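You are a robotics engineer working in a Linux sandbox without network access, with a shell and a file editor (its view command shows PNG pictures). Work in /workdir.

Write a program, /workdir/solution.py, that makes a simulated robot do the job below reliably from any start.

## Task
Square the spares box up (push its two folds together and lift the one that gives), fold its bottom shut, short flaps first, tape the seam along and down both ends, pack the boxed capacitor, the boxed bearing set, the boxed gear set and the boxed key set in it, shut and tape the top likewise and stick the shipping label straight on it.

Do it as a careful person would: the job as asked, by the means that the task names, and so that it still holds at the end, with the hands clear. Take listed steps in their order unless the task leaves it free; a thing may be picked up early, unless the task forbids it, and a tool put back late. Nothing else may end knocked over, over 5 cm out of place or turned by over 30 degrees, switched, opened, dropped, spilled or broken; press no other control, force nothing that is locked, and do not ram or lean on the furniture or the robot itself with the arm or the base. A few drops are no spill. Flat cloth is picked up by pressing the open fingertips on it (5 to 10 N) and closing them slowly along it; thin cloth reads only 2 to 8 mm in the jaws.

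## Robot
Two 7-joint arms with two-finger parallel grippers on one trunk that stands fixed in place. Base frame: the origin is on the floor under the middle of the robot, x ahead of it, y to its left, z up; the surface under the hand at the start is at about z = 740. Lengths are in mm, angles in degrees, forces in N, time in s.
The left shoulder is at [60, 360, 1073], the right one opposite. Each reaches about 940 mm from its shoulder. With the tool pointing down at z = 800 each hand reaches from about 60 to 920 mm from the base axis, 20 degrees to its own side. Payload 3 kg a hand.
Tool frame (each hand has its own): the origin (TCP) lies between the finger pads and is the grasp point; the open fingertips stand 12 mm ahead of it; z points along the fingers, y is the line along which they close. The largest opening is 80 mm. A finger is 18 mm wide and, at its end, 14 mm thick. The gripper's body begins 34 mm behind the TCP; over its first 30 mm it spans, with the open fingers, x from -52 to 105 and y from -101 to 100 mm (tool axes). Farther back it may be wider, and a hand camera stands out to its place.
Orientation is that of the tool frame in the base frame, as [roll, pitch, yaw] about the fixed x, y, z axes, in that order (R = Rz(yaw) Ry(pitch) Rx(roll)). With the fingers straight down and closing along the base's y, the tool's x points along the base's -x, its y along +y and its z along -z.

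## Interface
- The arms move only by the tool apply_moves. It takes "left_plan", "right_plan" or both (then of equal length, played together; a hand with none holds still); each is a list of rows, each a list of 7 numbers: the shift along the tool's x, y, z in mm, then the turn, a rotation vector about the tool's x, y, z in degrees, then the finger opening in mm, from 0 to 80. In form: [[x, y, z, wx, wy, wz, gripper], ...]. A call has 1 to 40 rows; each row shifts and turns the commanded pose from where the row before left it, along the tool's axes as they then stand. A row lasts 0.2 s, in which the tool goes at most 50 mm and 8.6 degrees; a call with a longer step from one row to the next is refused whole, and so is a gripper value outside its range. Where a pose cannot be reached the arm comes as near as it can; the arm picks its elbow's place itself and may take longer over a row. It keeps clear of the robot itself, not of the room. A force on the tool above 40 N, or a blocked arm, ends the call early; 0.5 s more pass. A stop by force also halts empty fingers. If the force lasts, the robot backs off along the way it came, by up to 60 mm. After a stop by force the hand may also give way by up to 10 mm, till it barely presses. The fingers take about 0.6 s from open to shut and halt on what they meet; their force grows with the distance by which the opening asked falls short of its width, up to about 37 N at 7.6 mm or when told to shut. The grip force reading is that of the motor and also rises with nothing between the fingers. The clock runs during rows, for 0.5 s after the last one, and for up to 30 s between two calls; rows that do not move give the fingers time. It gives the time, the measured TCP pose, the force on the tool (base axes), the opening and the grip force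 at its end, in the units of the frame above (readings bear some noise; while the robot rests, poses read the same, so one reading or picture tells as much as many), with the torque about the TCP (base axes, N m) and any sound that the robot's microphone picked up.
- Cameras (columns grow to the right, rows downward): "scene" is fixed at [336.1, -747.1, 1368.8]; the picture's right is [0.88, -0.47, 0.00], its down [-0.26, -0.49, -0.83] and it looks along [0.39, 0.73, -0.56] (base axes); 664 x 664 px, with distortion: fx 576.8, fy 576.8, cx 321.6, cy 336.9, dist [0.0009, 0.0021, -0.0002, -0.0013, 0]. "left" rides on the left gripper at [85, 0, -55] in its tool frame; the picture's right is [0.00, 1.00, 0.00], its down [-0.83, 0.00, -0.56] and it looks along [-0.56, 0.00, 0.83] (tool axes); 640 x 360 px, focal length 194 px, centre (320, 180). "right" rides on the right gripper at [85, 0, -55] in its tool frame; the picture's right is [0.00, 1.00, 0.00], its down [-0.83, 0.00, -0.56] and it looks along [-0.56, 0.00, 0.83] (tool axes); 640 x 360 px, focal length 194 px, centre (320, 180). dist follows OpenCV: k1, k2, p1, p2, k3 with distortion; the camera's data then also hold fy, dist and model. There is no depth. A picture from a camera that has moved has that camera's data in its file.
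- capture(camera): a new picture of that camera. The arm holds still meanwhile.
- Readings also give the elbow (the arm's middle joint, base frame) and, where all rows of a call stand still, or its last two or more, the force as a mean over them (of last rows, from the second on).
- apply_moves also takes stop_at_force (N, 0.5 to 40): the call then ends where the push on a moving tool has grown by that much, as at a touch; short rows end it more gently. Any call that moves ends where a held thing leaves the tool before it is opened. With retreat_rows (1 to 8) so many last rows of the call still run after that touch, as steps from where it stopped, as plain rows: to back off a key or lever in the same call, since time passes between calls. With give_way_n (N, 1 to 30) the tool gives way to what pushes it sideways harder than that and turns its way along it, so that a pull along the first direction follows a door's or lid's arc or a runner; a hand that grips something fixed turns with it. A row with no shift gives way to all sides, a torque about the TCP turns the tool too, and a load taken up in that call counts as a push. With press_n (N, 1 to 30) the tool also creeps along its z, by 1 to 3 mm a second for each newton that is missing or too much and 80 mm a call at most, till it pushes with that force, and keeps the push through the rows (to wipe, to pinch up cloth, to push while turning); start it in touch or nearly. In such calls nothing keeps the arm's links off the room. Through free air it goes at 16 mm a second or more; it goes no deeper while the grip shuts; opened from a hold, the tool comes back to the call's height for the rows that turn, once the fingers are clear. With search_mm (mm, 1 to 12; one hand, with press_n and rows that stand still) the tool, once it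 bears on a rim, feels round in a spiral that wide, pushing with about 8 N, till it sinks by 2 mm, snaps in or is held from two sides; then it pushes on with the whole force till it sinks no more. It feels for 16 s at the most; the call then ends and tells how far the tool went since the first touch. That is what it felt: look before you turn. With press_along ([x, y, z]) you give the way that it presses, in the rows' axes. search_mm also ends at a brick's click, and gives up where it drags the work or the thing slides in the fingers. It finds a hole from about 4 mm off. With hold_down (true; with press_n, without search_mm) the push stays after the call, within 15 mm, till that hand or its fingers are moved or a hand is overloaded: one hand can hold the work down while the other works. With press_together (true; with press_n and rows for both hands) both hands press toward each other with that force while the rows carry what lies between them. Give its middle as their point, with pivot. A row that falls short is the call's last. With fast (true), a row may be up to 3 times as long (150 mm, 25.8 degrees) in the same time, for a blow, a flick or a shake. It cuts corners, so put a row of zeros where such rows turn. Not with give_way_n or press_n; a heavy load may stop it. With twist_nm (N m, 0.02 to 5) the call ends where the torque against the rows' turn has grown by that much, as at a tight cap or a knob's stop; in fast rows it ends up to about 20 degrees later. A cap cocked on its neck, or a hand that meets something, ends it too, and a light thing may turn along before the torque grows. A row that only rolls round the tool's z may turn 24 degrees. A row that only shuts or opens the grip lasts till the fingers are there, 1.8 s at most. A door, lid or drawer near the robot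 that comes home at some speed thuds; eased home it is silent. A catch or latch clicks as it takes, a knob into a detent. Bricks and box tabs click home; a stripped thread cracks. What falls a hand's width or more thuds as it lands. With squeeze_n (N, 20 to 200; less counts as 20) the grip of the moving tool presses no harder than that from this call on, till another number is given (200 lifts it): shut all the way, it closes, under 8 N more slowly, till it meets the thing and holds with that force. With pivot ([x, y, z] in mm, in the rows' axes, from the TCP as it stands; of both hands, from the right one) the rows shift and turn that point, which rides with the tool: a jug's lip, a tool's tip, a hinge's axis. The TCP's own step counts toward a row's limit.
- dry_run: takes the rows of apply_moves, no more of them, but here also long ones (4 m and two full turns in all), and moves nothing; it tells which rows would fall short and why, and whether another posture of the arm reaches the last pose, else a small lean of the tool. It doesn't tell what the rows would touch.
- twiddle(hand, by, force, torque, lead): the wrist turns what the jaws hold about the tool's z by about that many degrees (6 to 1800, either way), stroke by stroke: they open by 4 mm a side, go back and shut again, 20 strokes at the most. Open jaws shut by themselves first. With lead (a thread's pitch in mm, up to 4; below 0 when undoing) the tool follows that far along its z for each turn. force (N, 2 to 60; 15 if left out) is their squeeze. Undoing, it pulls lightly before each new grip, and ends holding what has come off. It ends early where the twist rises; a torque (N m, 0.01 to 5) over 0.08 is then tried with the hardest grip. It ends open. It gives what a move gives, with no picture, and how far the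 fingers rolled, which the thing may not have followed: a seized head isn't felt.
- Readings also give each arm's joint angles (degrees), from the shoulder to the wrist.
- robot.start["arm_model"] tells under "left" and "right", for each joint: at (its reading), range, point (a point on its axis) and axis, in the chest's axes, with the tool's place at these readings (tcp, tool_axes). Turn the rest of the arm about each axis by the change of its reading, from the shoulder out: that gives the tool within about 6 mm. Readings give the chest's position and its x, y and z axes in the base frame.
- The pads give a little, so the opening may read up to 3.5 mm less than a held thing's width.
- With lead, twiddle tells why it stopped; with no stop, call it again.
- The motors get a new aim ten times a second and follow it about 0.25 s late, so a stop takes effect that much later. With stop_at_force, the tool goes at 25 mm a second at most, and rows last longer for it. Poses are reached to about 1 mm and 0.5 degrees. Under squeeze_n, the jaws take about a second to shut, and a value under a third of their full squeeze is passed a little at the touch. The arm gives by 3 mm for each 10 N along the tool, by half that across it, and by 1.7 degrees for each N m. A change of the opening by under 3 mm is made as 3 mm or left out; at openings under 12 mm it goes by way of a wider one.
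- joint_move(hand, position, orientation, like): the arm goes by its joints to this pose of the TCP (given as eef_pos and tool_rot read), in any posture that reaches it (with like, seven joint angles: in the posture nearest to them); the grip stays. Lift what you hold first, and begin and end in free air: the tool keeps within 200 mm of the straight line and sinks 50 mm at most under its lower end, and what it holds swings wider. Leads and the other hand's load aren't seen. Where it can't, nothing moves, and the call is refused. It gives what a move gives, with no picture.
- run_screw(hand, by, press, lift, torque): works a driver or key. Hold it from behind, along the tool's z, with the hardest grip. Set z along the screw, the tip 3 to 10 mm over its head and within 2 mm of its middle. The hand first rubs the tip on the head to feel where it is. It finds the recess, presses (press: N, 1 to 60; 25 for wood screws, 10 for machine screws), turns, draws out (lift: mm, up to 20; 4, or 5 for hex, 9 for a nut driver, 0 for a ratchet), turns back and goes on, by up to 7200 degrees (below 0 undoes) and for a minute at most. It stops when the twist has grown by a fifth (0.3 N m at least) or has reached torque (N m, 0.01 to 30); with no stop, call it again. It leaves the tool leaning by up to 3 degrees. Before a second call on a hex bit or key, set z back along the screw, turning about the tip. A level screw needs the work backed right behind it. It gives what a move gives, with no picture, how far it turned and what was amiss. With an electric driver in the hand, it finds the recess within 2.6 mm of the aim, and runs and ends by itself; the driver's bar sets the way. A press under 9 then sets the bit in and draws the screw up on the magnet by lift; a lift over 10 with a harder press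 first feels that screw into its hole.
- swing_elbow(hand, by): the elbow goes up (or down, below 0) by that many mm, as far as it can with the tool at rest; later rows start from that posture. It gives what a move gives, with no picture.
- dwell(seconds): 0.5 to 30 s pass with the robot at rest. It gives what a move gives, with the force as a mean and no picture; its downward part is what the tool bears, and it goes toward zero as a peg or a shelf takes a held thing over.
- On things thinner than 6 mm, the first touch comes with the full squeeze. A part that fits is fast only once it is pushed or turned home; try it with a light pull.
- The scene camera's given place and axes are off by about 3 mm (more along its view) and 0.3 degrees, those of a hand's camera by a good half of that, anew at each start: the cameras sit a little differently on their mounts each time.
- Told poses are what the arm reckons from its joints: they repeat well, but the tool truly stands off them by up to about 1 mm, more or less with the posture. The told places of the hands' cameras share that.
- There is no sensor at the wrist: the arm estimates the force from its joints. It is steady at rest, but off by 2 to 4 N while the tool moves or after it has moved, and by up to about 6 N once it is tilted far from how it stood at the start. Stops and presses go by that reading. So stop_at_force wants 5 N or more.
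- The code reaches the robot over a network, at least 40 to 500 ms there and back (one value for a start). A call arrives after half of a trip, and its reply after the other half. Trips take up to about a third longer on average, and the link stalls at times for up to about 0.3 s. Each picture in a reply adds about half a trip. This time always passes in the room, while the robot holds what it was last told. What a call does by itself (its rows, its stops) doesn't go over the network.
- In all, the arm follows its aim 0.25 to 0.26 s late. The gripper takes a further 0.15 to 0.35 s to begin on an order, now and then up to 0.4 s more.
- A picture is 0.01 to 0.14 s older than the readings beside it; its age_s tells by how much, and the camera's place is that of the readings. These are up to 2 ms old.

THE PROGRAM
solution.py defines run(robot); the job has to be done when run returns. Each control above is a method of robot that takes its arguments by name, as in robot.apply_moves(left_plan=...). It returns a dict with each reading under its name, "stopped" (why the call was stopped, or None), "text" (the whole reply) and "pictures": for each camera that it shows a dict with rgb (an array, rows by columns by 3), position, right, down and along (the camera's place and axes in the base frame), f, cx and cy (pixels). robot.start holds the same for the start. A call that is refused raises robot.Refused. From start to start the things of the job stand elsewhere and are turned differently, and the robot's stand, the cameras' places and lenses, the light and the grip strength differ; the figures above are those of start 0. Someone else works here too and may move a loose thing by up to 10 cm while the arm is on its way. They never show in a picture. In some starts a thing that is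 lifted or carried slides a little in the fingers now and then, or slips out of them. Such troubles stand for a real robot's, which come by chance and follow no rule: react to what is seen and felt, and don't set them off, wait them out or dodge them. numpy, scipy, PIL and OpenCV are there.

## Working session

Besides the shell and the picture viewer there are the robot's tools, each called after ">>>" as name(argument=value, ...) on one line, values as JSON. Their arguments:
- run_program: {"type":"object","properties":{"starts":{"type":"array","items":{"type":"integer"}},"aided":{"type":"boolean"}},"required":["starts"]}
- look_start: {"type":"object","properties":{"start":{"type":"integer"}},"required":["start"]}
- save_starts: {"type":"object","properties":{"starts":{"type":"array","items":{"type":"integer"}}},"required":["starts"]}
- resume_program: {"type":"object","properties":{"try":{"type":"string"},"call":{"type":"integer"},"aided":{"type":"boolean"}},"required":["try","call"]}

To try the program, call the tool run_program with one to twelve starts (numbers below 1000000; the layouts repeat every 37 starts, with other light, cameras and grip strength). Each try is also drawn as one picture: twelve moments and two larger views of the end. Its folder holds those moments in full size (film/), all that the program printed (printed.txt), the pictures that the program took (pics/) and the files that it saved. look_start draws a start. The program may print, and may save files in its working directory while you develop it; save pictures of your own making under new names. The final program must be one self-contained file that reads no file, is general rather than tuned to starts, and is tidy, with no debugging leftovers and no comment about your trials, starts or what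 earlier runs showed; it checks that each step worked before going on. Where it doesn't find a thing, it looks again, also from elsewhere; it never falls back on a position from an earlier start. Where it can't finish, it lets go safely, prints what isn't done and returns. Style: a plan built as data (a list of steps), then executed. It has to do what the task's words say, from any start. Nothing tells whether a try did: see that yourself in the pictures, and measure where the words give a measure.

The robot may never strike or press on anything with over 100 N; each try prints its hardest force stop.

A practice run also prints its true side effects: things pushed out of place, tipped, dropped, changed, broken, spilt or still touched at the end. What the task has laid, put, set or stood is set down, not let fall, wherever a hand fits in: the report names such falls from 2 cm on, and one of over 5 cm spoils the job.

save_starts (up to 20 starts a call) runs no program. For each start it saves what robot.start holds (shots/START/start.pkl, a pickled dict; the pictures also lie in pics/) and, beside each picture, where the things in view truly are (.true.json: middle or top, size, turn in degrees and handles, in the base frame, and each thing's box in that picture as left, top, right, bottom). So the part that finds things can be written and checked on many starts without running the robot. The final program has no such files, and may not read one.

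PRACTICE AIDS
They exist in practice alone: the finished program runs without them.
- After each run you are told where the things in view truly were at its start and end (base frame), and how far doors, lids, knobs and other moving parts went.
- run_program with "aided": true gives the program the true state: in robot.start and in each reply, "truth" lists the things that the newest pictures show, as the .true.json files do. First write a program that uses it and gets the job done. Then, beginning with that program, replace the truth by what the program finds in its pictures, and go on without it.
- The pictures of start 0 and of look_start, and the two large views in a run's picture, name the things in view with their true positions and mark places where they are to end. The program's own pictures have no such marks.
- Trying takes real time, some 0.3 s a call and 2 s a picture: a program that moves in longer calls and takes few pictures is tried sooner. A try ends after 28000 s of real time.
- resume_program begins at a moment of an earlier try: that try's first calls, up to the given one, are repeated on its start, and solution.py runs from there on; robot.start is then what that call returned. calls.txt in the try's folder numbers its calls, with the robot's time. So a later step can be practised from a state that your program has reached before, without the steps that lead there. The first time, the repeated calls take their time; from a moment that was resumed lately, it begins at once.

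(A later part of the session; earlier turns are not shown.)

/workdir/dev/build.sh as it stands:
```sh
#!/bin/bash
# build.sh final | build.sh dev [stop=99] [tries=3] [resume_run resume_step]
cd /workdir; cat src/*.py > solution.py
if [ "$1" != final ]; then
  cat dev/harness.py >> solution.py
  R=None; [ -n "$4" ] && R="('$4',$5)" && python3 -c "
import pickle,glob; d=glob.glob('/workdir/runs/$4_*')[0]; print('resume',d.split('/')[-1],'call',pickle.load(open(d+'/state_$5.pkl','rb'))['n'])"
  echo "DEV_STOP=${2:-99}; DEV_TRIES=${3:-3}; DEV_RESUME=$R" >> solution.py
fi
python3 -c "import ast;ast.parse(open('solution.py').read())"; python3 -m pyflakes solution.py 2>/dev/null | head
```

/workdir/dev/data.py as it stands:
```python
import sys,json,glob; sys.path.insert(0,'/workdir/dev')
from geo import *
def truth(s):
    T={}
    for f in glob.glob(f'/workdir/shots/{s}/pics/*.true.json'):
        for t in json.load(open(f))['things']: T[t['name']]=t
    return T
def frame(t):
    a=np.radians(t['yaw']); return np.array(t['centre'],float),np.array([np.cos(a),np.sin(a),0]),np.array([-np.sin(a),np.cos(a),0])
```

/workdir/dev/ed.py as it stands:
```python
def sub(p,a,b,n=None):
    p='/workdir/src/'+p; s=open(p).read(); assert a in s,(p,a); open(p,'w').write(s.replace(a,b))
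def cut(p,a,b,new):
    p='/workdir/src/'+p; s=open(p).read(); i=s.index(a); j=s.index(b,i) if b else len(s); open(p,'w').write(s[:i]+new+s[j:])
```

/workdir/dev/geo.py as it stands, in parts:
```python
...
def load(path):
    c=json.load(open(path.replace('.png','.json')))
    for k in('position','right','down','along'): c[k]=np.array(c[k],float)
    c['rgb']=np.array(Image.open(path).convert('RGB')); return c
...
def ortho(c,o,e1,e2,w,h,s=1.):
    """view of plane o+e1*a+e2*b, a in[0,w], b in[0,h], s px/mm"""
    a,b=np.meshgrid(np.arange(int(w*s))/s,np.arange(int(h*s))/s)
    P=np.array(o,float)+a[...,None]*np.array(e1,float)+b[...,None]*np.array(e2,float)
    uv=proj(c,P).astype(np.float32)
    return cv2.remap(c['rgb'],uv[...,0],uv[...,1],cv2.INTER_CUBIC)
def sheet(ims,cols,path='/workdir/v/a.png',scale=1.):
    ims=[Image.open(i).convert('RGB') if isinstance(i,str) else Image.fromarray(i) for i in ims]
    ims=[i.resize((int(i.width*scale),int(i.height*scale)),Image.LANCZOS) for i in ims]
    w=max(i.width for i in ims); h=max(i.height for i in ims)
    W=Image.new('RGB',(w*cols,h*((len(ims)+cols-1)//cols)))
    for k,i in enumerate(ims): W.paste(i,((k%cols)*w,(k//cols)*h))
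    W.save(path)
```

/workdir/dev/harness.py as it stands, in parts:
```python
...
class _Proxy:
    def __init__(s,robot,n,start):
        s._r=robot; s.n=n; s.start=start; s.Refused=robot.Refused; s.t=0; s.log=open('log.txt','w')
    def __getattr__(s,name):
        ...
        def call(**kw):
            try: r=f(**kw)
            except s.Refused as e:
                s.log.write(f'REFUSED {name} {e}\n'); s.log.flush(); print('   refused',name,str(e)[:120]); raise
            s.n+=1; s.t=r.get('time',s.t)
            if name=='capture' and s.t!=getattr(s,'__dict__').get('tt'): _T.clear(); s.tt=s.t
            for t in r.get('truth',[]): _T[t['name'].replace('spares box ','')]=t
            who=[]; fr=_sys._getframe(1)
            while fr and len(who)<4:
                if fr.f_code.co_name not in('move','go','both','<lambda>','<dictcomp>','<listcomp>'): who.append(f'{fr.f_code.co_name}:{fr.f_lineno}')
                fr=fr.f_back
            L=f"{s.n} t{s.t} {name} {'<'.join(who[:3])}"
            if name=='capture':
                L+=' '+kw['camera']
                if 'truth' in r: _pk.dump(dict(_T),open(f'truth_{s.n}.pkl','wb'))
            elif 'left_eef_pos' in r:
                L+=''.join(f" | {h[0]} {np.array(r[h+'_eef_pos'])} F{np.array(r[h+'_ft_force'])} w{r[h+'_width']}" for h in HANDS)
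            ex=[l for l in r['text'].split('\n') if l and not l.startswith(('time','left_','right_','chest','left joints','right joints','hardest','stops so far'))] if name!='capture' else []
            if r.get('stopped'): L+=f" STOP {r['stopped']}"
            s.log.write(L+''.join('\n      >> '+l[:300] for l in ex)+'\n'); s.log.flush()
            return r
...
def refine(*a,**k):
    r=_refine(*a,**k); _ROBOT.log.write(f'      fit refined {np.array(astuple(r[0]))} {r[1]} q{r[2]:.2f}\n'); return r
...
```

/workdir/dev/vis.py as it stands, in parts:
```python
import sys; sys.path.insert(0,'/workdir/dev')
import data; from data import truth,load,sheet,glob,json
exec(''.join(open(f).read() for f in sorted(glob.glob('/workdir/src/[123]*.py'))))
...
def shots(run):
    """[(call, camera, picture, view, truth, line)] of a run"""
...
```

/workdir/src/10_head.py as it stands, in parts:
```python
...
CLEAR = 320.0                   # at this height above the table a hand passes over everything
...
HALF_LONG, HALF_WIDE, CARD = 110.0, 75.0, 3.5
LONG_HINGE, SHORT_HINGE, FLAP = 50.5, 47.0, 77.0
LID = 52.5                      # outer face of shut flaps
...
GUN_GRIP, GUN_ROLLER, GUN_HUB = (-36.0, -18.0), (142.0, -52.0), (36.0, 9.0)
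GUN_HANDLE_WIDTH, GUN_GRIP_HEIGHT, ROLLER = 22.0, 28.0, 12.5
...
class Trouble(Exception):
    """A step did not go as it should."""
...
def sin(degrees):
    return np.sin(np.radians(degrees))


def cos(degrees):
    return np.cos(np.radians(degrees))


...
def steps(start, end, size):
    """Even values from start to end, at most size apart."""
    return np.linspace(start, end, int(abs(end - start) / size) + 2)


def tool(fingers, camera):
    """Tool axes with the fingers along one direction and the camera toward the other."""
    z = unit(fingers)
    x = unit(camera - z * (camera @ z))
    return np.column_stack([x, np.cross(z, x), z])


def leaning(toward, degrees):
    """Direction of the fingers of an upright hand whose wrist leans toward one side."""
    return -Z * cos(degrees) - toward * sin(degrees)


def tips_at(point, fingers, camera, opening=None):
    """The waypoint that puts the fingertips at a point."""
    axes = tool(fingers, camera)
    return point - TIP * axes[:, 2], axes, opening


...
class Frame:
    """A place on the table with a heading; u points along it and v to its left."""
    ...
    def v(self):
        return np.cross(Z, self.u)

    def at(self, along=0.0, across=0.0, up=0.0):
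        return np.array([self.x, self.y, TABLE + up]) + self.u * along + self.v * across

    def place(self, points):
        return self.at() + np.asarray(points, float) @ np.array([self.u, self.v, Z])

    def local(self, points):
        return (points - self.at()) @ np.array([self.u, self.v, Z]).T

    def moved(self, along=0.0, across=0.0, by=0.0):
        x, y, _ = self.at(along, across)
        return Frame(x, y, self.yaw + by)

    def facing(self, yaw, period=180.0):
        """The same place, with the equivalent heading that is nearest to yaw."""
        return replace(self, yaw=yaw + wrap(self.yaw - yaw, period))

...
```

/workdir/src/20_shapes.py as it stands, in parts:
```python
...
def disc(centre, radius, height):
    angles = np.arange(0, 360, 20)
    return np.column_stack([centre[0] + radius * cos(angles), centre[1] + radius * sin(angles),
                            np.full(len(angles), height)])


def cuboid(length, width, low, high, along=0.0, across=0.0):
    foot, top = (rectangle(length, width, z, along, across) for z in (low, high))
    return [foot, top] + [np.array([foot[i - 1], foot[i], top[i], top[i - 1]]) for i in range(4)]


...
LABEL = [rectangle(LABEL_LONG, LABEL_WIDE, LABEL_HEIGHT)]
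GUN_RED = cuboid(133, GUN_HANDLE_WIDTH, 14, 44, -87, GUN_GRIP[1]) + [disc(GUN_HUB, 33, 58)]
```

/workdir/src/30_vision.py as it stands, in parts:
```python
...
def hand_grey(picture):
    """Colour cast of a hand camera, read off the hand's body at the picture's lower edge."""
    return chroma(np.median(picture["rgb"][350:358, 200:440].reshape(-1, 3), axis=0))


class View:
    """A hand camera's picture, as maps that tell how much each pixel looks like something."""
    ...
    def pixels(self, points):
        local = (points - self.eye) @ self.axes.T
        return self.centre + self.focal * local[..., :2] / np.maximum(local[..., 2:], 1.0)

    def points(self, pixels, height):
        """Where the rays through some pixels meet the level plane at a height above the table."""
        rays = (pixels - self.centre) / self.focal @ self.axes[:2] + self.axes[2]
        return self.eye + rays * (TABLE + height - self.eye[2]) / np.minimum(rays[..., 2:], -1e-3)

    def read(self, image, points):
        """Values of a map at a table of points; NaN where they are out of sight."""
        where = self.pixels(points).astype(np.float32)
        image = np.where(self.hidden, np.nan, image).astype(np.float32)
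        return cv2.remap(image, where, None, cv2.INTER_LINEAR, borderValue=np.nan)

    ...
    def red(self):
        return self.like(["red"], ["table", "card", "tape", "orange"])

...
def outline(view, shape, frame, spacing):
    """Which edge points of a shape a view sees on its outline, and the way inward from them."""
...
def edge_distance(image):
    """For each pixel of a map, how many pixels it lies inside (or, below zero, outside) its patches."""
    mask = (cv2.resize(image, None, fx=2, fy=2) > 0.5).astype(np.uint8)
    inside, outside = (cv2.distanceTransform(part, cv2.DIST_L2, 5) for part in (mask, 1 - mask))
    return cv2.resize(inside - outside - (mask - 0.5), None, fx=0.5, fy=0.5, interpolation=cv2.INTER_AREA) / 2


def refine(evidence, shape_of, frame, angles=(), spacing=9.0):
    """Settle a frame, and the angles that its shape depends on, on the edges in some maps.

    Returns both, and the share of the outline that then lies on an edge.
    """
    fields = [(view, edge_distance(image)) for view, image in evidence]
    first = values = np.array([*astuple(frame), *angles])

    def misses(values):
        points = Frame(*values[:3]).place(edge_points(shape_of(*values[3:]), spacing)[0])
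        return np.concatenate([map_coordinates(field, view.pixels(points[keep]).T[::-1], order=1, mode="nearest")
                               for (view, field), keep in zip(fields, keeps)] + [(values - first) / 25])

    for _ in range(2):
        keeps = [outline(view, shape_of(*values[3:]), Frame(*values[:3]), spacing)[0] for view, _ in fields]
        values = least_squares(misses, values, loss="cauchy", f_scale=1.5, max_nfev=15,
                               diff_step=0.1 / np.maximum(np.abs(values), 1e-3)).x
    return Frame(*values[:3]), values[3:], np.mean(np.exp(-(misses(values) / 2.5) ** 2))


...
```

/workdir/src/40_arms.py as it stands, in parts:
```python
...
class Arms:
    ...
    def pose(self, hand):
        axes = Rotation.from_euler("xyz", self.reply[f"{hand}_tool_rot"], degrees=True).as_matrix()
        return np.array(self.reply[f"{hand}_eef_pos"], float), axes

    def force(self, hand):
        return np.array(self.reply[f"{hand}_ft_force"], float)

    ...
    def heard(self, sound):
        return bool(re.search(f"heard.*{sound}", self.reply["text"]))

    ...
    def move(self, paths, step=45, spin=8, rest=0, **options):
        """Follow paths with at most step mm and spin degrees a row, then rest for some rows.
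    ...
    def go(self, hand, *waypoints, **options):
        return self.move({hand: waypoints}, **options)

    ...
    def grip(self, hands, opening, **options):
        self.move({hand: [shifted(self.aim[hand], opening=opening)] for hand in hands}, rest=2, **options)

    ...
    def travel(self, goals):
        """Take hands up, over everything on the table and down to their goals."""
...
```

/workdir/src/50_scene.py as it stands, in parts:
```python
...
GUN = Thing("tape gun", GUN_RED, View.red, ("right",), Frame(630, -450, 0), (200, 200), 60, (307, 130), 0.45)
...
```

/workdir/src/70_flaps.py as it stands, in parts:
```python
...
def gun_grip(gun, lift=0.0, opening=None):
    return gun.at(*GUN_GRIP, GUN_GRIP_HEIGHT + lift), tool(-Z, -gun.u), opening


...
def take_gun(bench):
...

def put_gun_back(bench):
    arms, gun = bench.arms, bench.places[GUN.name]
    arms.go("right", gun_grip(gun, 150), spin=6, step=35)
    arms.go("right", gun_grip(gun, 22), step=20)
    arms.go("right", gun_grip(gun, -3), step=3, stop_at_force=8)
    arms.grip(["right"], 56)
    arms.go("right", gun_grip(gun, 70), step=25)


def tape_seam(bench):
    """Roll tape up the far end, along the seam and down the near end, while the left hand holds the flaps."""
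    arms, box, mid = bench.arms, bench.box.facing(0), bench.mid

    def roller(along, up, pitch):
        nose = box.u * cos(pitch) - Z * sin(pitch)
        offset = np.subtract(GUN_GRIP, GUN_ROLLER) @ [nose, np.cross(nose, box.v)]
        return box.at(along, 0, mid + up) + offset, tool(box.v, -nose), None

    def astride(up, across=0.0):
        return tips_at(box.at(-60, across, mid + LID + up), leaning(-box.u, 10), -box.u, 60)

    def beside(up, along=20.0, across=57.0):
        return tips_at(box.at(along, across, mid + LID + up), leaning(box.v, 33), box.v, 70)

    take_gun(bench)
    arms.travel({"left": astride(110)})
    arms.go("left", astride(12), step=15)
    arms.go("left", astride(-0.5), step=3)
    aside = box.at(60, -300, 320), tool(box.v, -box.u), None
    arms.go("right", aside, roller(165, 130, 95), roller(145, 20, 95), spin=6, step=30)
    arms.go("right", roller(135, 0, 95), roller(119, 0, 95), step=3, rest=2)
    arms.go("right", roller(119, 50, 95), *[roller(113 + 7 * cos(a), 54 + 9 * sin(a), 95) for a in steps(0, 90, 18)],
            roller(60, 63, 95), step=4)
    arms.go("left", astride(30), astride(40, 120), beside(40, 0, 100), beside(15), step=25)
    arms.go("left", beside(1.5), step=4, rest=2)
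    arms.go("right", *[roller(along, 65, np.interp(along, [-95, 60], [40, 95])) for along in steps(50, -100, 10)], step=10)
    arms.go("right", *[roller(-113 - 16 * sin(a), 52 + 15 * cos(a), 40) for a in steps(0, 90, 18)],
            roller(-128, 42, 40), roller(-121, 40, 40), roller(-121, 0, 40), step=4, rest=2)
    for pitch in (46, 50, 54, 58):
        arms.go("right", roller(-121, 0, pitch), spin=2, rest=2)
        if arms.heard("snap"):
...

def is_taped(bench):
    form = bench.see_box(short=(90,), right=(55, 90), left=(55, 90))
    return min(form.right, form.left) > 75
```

View /workdir/v/a.png

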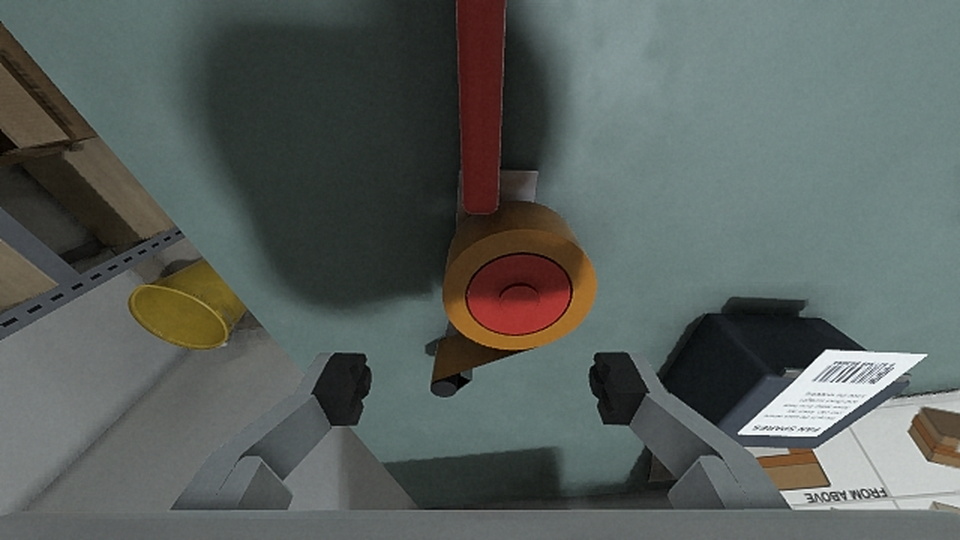

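```bash
cd /workdir && cat > v/t5.py <<'EOF'
import sys,time; sys.path.insert(0,'/workdir/dev')
from vis import *
ims=[]
def hub(P,v,t):
    g=Frame(*t['centre'][:2],t['yaw']); m=v.red()>.5; out=[]
    n,lab,st,cen=cv2.connectedComponentsWithStats(m.astype(np.uint8))
    px=v.pixels(g.at(36,9,58)); 
    if not(0<px[0]<640 and 0<px[1]<340): return
    for h in (58,):
        o=ortho(P,g.at(-170,80,h),g.u,-g.v,340,160,2.); ims.append(o)
        for p in GUN_RED: 
            q=g.local(v.points(v.pixels(g.place(p)),h)); cv2.polylines(o,[np.round(np.c_[q[:,0]+170,80-q[:,1]]*2*16).astype(np.int32)],True,(0,255,255),1,cv2.LINE_AA,4)
    f,_,q=refine([(v,v.red())],lambda:GUN_RED,g,spacing=5); print(g.local(v.eye),g.local(f.at())[:2],round(f.yaw-g.yaw,1),round(q,2))
for s in shots('047')[:1]+shots('043')[1:2]:
    if 'red tape gun' in s[4]: hub(s[2],s[3],s[4]['red tape gun'])
for s in (10,11,13,18,21,23,24,26,31,34,35):
    P=load(f'shots/{s}/pics/000_right.png'); hub(P,View(P,hand_grey(P),80),truth(s)['red tape gun'])
sheet(ims[:4],2)
EOF
python3 v/t5.py; sed -i "s/F{np.array(r\[h+'_ft_force'\])} w/F{np.array(r[h+'_ft_force'])} w/" dev/harness.py; python3 - <<'EOF'
p='/workdir/dev/harness.py'; s=open(p).read()
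s=s.replace("            ex=[l for l","            if 'left_eef_pos' in r: _pk.dump((s.n,kw,{k:v for k,v in r.items() if k!='pictures'}),s.raw); s.raw.flush()\n            ex=[l for l").replace("s.log=open('log.txt','w')","s.log=open('log.txt','w'); s.raw=open('raw.pkl','wb')")
open(p,'w').write(s)
EOF
```

```text
Traceback (most recent call last):
  File "/workdir/v/t5.py", line 15, in <module>
    if 'red tape gun' in s[4]: hub(s[2],s[3],s[4]['red tape gun'])
                               ~~~^^^^^^^^^^^^^^^^^^^^^^^^^^^^^^^^
  File "/workdir/v/t5.py", line 10, in hub
    o=ortho(P,g.at(-170,80,h),g.u,-g.v,340,160,2.); ims.append(o)
      ^^^^^
NameError: name 'ortho' is not defined
```

View /workdir/v/a.png

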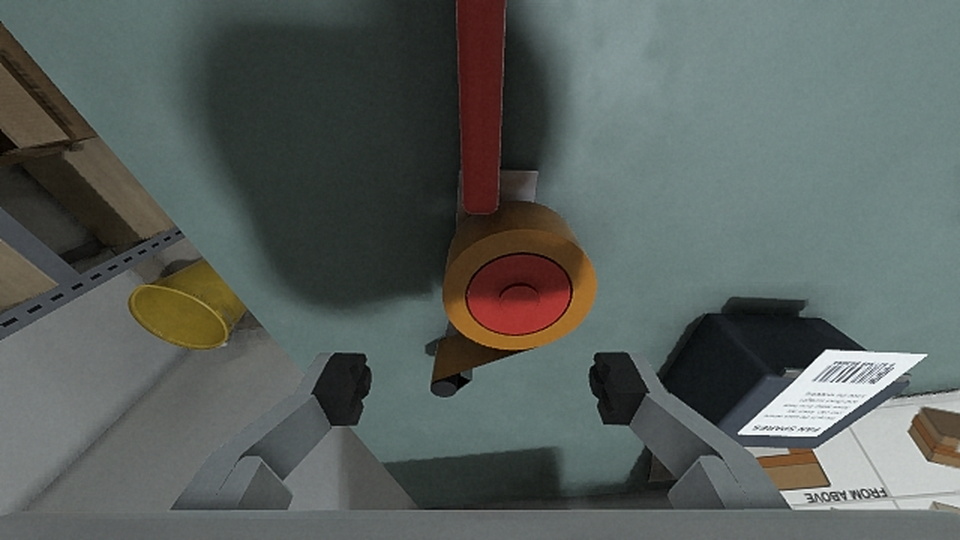

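```bash
cd /workdir && sed -i 's/from data import truth,load,sheet,glob,json/from data import truth,load,sheet,glob,json,ortho/' dev/vis.py && python3 v/t5.py; grep -c raw.pkl dev/harness.py
```

```text
[-93.8 -16.7 213.2] [-4.3  1.1] 0.1 0.7
[-96.5 363.2 304. ] [-0.5 -0.9] 1.5 0.79
[-259.1  151.6  378. ] [0.3 0.3] 0.3 0.77
[-64.2 178.8 318.9] [-2.9  1. ] 1.4 0.74
[-138.4  165.6  306.1] [-5.2  3.8] 1.4 0.73
[-245.1   89.   314.4] [-3.9 -2.5] -0.8 0.7
[-126.9  215.1  323.6] [-6.9  4.8] 1.7 0.74
[-59.8 199.4 298.4] [-1.2  6.2] 3.1 0.66
[-139.9  216.7  313.3] [1.  0.2] 0.8 0.7
[-213.3  193.2  384.4] [-0.6 -1.7] 0.6 0.8
[-144.3  212.8  384. ] [-2.9  5.4] 1.6 0.72
[-191.8  156.   314. ] [-1.3  2.7] 0.5 0.73
1
```

View /workdir/v/a.png

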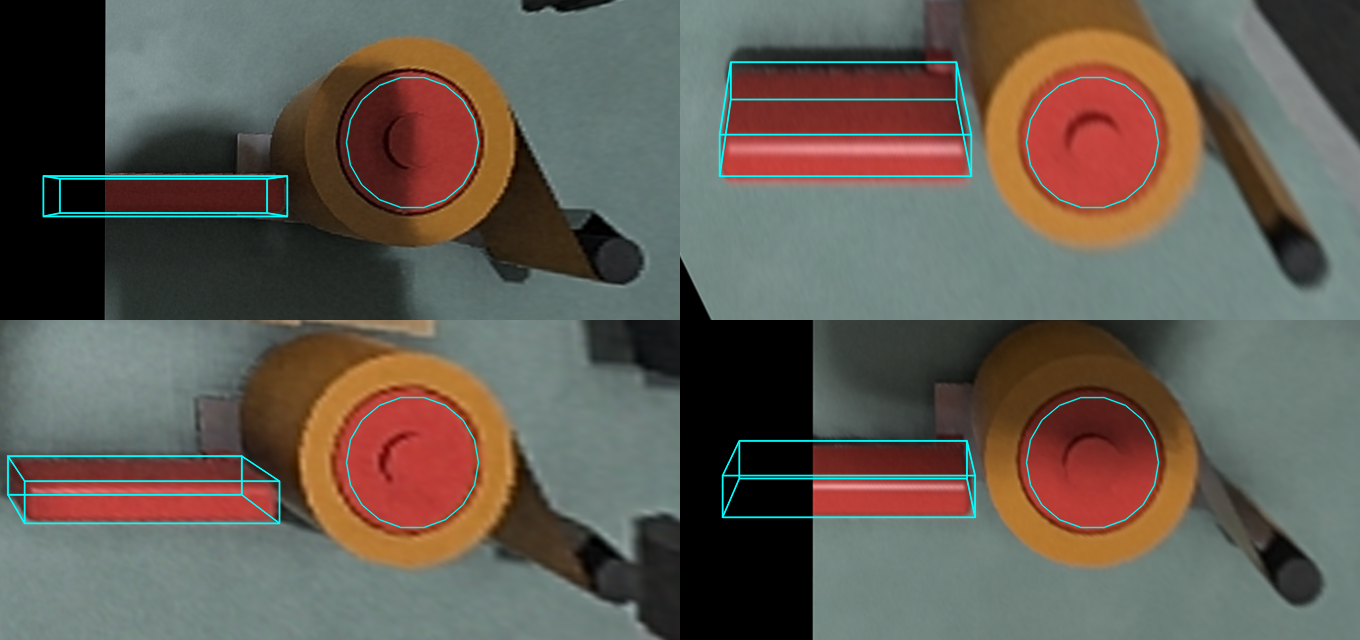

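```bash
cd /workdir && cat > v/t5.py <<'EOF'
import sys,time; sys.path.insert(0,'/workdir/dev')
from vis import *
D=[(s[3],s[4]['red tape gun']) for s in shots('047')[:1]]
for s in (10,11,13,18,21,23,24,26,31,34,35):
    P=load(f'shots/{s}/pics/000_right.png'); D.append((View(P,hand_grey(P),80),truth(s)['red tape gun']))
D=[(v,Frame(*t['centre'][:2],t['yaw']),edge_distance(v.red())) for v,t in D]
def sh(x): return cuboid(x[1]-x[0],x[2],x[3],x[4],(x[0]+x[1])/2,x[5])+[disc(x[6:8],x[8],x[9])]
def pts(x):
    out=[]
    for p,q in zip(sh(x),sh(x0)):
        e=np.roll(p,1,0)-p; n=np.ceil(np.linalg.norm(np.roll(q,1,0)-q,axis=1)/5).astype(int)
        out+= [p[i]+e[i]*((np.arange(n[i])+.5)/n[i])[:,None] for i in range(len(p))]
    return np.vstack(out)
x0=np.array([-150,-22.3,22,14.2,44,-18,35.5,9,37,55.]); K=[outline(v,sh(x0),g,5)[0] for v,g,_ in D]
f=lambda x:np.concatenate([map_coordinates(F,v.pixels(g.place(pts(x)[k])).T[::-1],order=1,mode='nearest') for (v,g,F),k in zip(D,K)])
x=least_squares(f,x0,loss='cauchy',f_scale=2,diff_step=.01).x; print(x)
for v,g,_ in D:
    fr,_,q=refine([(v,v.red())],lambda:sh(x),g,spacing=5); print(g.local(fr.at())[:2],round(fr.yaw-g.yaw,1),round(q,2),end=' | ')
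EOF
python3 v/t5.py
```

```text
[-152.7  -24.1   19.9   16.9   43.8  -17.    36.     9.1   36.2   54.3]
[1.2 0.3] 0.1 0.87 | [ 1.1 -3.4] -0.2 0.92 | [ 1.7 -1. ] 0.2 0.96 | [ 0.8 -1.5] -0.0 0.95 | [-1.1  1.3] -0.1 0.97 | [-3.2 -3.6] -0.5 0.96 | [-3.2  2.3] 0.2 0.96 | [2.4 2.6] 0.3 0.91 | [ 1.2 -2.1] -0.3 0.94 | [-0.3 -3.1] 0.1 0.96 | [-1.9  2.8] 0.0 0.96 | [-1.3  0.6] -0.3 0.95 | 
```

```bash
cd /workdir && PYTHONPATH=dev python3 - <<'EOF'
from ed import *
sub('20_shapes.py','cuboid(133, GUN_HANDLE_WIDTH, 14, 44, -87, GUN_GRIP[1]) + [disc(GUN_HUB, 33, 58)]','cuboid(129, 20, 16, 44, -88, -17.5) + [disc(GUN_HUB, 36.3, 54.5)]')
sub('30_vision.py','''max_nfev=15,
                               diff_step''','''max_nfev=15, bounds=(first - 45, first + 45),
                               diff_step''')
cut('70_flaps.py','def put_gun_back','def is_taped','''def put_gun_back(bench):
    arms, gun = bench.arms, bench.places[GUN.name]
    arms.go("right", gun_grip(gun, 150), spin=6, step=35)
    arms.go("right", gun_grip(gun, 22), step=20)
    arms.go("right", gun_grip(gun, -3), step=3, stop_at_force=8)
    arms.grip(["right"], 56)
    arms.go("right", gun_grip(gun, 70), step=25)


class Strip:
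    """One strip of tape: up the far end, along the seam and down the near end of the box.

    The right hand leads the gun's roller a little into the card, and the arm's give makes the pressure.
    The left hand holds the long flaps shut.
    """

    END, TOP = HALF_LONG + CARD + ROLLER, LONG_HINGE + CARD + ROLLER
    STEEP, SHALLOW = 95, 40

    def __init__(self, bench):
        self.arms, self.box, self.mid = bench.arms, bench.box.facing(0), bench.mid
        self.lever = np.array([GUN_GRIP[0] - GUN_ROLLER[0], GUN_ROLLER[1] - GUN_GRIP[1], 0.0])
        self.aside = self.box.at(60, -300, CLEAR), tool(self.box.v, -self.box.u), None

    def roller(self, along, up, pitch):
        axes = tool(self.box.v, Z * sin(pitch) - self.box.u * cos(pitch))
        return self.box.at(along, 0, self.mid + up) - axes @ self.lever, axes, None

    def roll(self, *places, **options):
        self.arms.go("right", *[self.roller(*place) for place in places], **options)

    def felt(self):
        """Where the roller truly is: along the box, and above the middle of its walls."""
        position, axes = self.arms.pose("right")
        along, _, up = self.box.local(position + axes @ self.lever)
        return along, up - self.mid

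    def astride(self, up, across=0.0):
        return tips_at(self.box.at(-60, across, self.mid + LID + up), leaning(-self.box.u, 10), -self.box.u, 60)

    def beside(self, up, along=20.0, across=57.0):
        return tips_at(self.box.at(along, across, self.mid + LID + up), leaning(self.box.v, 33), self.box.v, 70)

    def shut_flaps(self):
        self.arms.travel({"left": self.astride(110)})
        self.arms.go("left", self.astride(14), step=15)
        self.arms.go("left", self.astride(-2), step=3)

    def far_end(self):
        self.arms.go("right", self.aside, self.roller(165, 130, self.STEEP), self.roller(145, 20, self.STEEP), spin=6, step=30)
        self.roll((self.END + 9, 0, self.STEEP), step=8)
        for depth in (6, 11, 16):
            self.roll((self.END - depth, 0, self.STEEP), step=3, rest=2)
            print('wall',depth,self.felt(),self.arms.force("right"))
            if self.felt()[0] > self.END - depth + 3.5:
                break
        else:
            raise Trouble("the roller does not find the end of the box")
        self.box = self.box.moved(self.felt()[0] + 1 - self.END)
        self.roll((self.END - 8, 0, self.STEEP), (self.END - 8, 48, self.STEEP), step=4)
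        print('up',self.felt(),self.arms.force("right"),self.arms.heard("rip"))
        self.roll((self.END - 6, self.TOP - 6, self.STEEP), (self.END - 6, self.TOP + 5, self.STEEP),
                  (HALF_LONG, self.TOP + 5, self.STEEP), step=4)

    def seam(self):
        for depth in (4, 8, 12):
            self.roll((HALF_LONG, self.TOP - depth, self.STEEP), step=3, rest=2)
            print('top',depth,self.felt(),self.arms.force("right"))
            if self.felt()[1] > self.TOP - depth + 1.5:
                break
        self.lever[0] -= self.felt()[1] - self.TOP
        self.roll((HALF_LONG, self.TOP - 3.5, self.STEEP), (60, self.TOP - 3.5, self.STEEP), step=5)
        print('60',self.felt(),self.arms.force("right"),self.arms.heard("rip"))
        self.arms.go("left", self.astride(30), self.astride(40, 120), self.beside(40, 0, 100), self.beside(15), step=25)
        self.arms.go("left", self.beside(-2), step=4, rest=2)
        for part in np.array_split(steps(50, -110, 10),4):
          self.roll(*[(along, self.TOP - 2.5, np.interp(along, [-95, 60], [self.SHALLOW, self.STEEP]))
                    for along in part], step=10)
          print('run',self.felt(),self.arms.force("right"),self.arms.heard("rip"))

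    def near_end(self):
        self.roll(*[(-113 - 16 * sin(angle), 54 + 15 * cos(angle), self.SHALLOW) for angle in steps(0, 90, 18)],
                  (-128, 50, self.SHALLOW), step=4)
        print('edge',self.felt(),self.arms.force("right"),self.arms.heard("rip"))
        for z in (50,30,15,0):
          self.roll((7 - self.END, z, self.SHALLOW), step=4, rest=2)
          print('near',self.felt(),self.arms.force("right"),self.arms.heard("rip"))

    def cut(self):
        """Tip the gun until its blade bites."""
        for pitch in (44, 48, 52, 56):
            self.roll((6 - self.END, 0, pitch), spin=2, rest=2)
            print('cut',pitch,self.felt(),self.arms.force("right"),self.arms.heard("snap"))
            if self.arms.heard("snap"):
                break
        self.roll((-150, 5, pitch), step=5)
        self.arms.move({"left": [self.beside(40), self.beside(120, 0, 200)],
                        "right": [self.roller(-155, 70, pitch), self.roller(-140, 150, self.SHALLOW)]}, step=30)
        self.arms.go("right", self.aside, spin=6, step=35)


def tape_seam(bench):
    take_gun(bench)
    strip = Strip(bench)
    for stage in (strip.shut_flaps, strip.far_end, strip.seam, strip.near_end, strip.cut):
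        stage()
    put_gun_back(bench)


''')
EOF
dev/build.sh dev 99 1 046 8
```

```text
resume 046_start8 call 105
```

>>> resume_program(try="046_start8", call=105, aided=true)

```text
start 8: the program ran to its end; ended at 404 s after 54 calls; force stops 0; side effects: none; picture: runs/048_start8/film.png
truly, at the start (base frame, mm): spares box middle [531.0, 21.0, 742.0], turned 9.0 degrees; boxed capacitor middle [698.0, 417.0, 767.0], turned -157.0 degrees; spares box inside top [538.0, -24.0, 818.0], turned 9.0 degrees; boxed bearing set middle [604.0, 377.0, 766.0], turned -152.0 degrees; boxed gear set middle [742.0, 321.0, 769.0], turned -162.0 degrees; boxed key set middle [652.0, 273.0, 765.0], turned -145.0 degrees; shipping label middle [790.0, -232.0, 815.0], turned -105.0 degrees; spares box front bottom flap middle [545.0, -67.0, 742.0], turned to 0.0 degrees (shut 90.0, open 0.0); spares box left bottom flap middle [509.0, -69.0, 748.0], turned to 0.0 degrees (shut 90.0, open 0.0); spares box back bottom flap middle [693.0, -45.0, 751.0], turned to 0.0 degrees (shut 90.0, open 0.0); spares box right bottom flap middle [727.0, -36.0, 744.0], turned to -0.0 degrees (shut 90.0, open 0.0); spares box left wall middle [497.0, 15.0, 748.0], turned to 2.0 degrees (shut 90.0, open 0.0); label feeder middle [815.0, -239.0, 777.0], turned -105.0 degrees; spares box back wall middle [680.0, 43.0, 751.0], turned to 178.0 degrees (shut 90.0, open 0.0); picking board middle [677.0, 346.0, 746.0], turned -154.0 degrees; spares box left top flap middle [484.0, 99.0, 748.0], turned to 0.0 degrees (shut 90.0, open 0.0)
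truly, at the end (base frame, mm): spares box middle [552.0, -96.0, 792.0], turned 179.0 degrees; boxed capacitor middle [698.0, 417.0, 767.0], turned -157.0 degrees; boxed bearing set middle [604.0, 377.0, 766.0], turned -152.0 degrees; boxed gear set middle [742.0, 321.0, 769.0], turned -162.0 degrees; boxed key set middle [652.0, 273.0, 765.0], turned -145.0 degrees; shipping label middle [790.0, -232.0, 815.0], turned -105.0 degrees; spares box front top flap middle [552.0, -96.0, 881.0], turned to 0.5 degrees (shut 90.0, open 0.0); spares box back top flap middle [551.0, 56.0, 881.0], turned to 1.5 degrees (shut 90.0, open 0.0); spares box right top flap middle [440.0, -17.0, 877.0], turned to -0.0 degrees (shut 90.0, open 0.0); spares box left top flap middle [663.0, -22.0, 877.0], turned to 0.3 degrees (shut 90.0, open 0.0); spares box back wall middle [551.0, 57.0, 792.0], turned to 91.8 degrees (shut 90.0, open 0.0); spares box right wall middle [440.0, -17.0, 792.0], turned to 88.2 degrees (shut 90.0, open 0.0); spares box left wall middle [664.0, -22.0, 792.0], turned to 88.2 degrees (shut 90.0, open 0.0); spares box front bottom flap middle [553.0, -58.0, 742.0], turned to 90.2 degrees (shut 90.0, open 0.0); spares box back bottom flap middle [550.0, 19.0, 742.0], turned to 90.2 degrees (shut 90.0, open 0.0); spares box right bottom flap middle [478.0, -17.0, 746.0], turned to 89.9 degrees (shut 90.0, open 0.0)
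truly, parts that move: spares box front bottom flap turns from 90 (shut) to 0 (open) degrees: 0 at the start, 0 to 90.3 on the way, 90.2 at the end; spares box left bottom flap turns from 90 (shut) to 0 (open) degrees: 0 at the start, 0 to 90 on the way, 89.9 at the end; spares box back bottom flap turns from 90 (shut) to 0 (open) degrees: 0 at the start, 0 to 90.3 on the way, 90.2 at the end; spares box right bottom flap turns from 90 (shut) to 0 (open) degrees: -0 at the start, -0 to 90 on the way, 89.9 at the end; spares box left wall turns from 90 (shut) to 0 (open) degrees: 2 at the start, 2 to 88.2 on the way, 88.2 at the end; spares box back wall turns from 90 (shut) to 0 (open) degrees: 178 at the start, 91.8 to 178 on the way, 91.8 at the end; spares box left top flap turns from 90 (shut) to 0 (open) degrees: 0 at the start, 0 to 0.3 on the way, 0.3 at the end; spares box front top flap turns from 90 (shut) to 0 (open) degrees: 1.3 at the start, 0.5 to 1.3 on the way, 0.5 at the end
wall 6 (np.float64(125.06860990696207), np.float64(-0.7754543342633724)) [ 7.3 -4.7 -5.4]
up (np.float64(123.19420906552237), np.float64(47.60528665009906)) [ 6.1 -5.1 -5.9] True
top 4 (np.float64(111.03093596605531), np.float64(63.62643358674006)) [ 5.1 -3.4 -2.5]
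top 8 (np.float64(111.14263555624), np.float64(63.498848856559334)) [ 6.4 -3.9  5.6]
60 (np.float64(59.25152261338706), np.float64(67.0773094412857)) [ 4.4 -3.4  2.5] True
run (np.float64(12.944723180535947), np.float64(66.54673276468156)) [ 4.1 -3.4  1.5] True
run (np.float64(-33.69860116938659), np.float64(66.07908653651725)) [ 4.7 -4.5  0.7] True
run (np.float64(-72.04744676309467), np.float64(65.38048873317439)) [ 4.3 -3.6 -1.5] True
run (np.float64(-109.39171712631078), np.float64(64.97241241945108)) [ 3.2 -4.3 -2.4] True
edge (np.float64(-126.9154790802188), np.float64(50.87181825063715)) [ 3.  -3.2 -5.3] False
near (np.float64(-121.40278548758519), np.float64(48.53029941713487)) [-0.6 -3.3 -6.3] True
near (np.float64(-121.36986527022142), np.float64(29.32209334835875)) [ 0.2 -3.8 -5.3] False
near (np.float64(-120.7701329356623), np.float64(13.82213249019162)) [ 1.2 -3.8 -6.4] False
near (np.float64(-120.9777753571873), np.float64(-0.19299818229114862)) [ 0.4 -2.7 -5. ] False
cut 44 (np.float64(-120.51590016484415), np.float64(0.1676867144415155)) [ 1.2 -3.7 -6.7] False
cut 48 (np.float64(-121.24140520369059), np.float64(-0.052868907516540276)) [-1.9 -4.  -5.5] True
8@105 tape the botto t368 e[-1.8 1.9 0.3] [89 90 78 80]/88.2 [90 90 90 90]
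9@147 turn it over t402 e[-0.8 1.5 0.2] [94 1 2 3]/88.2 [0 0 0 2]
end @ 159
```

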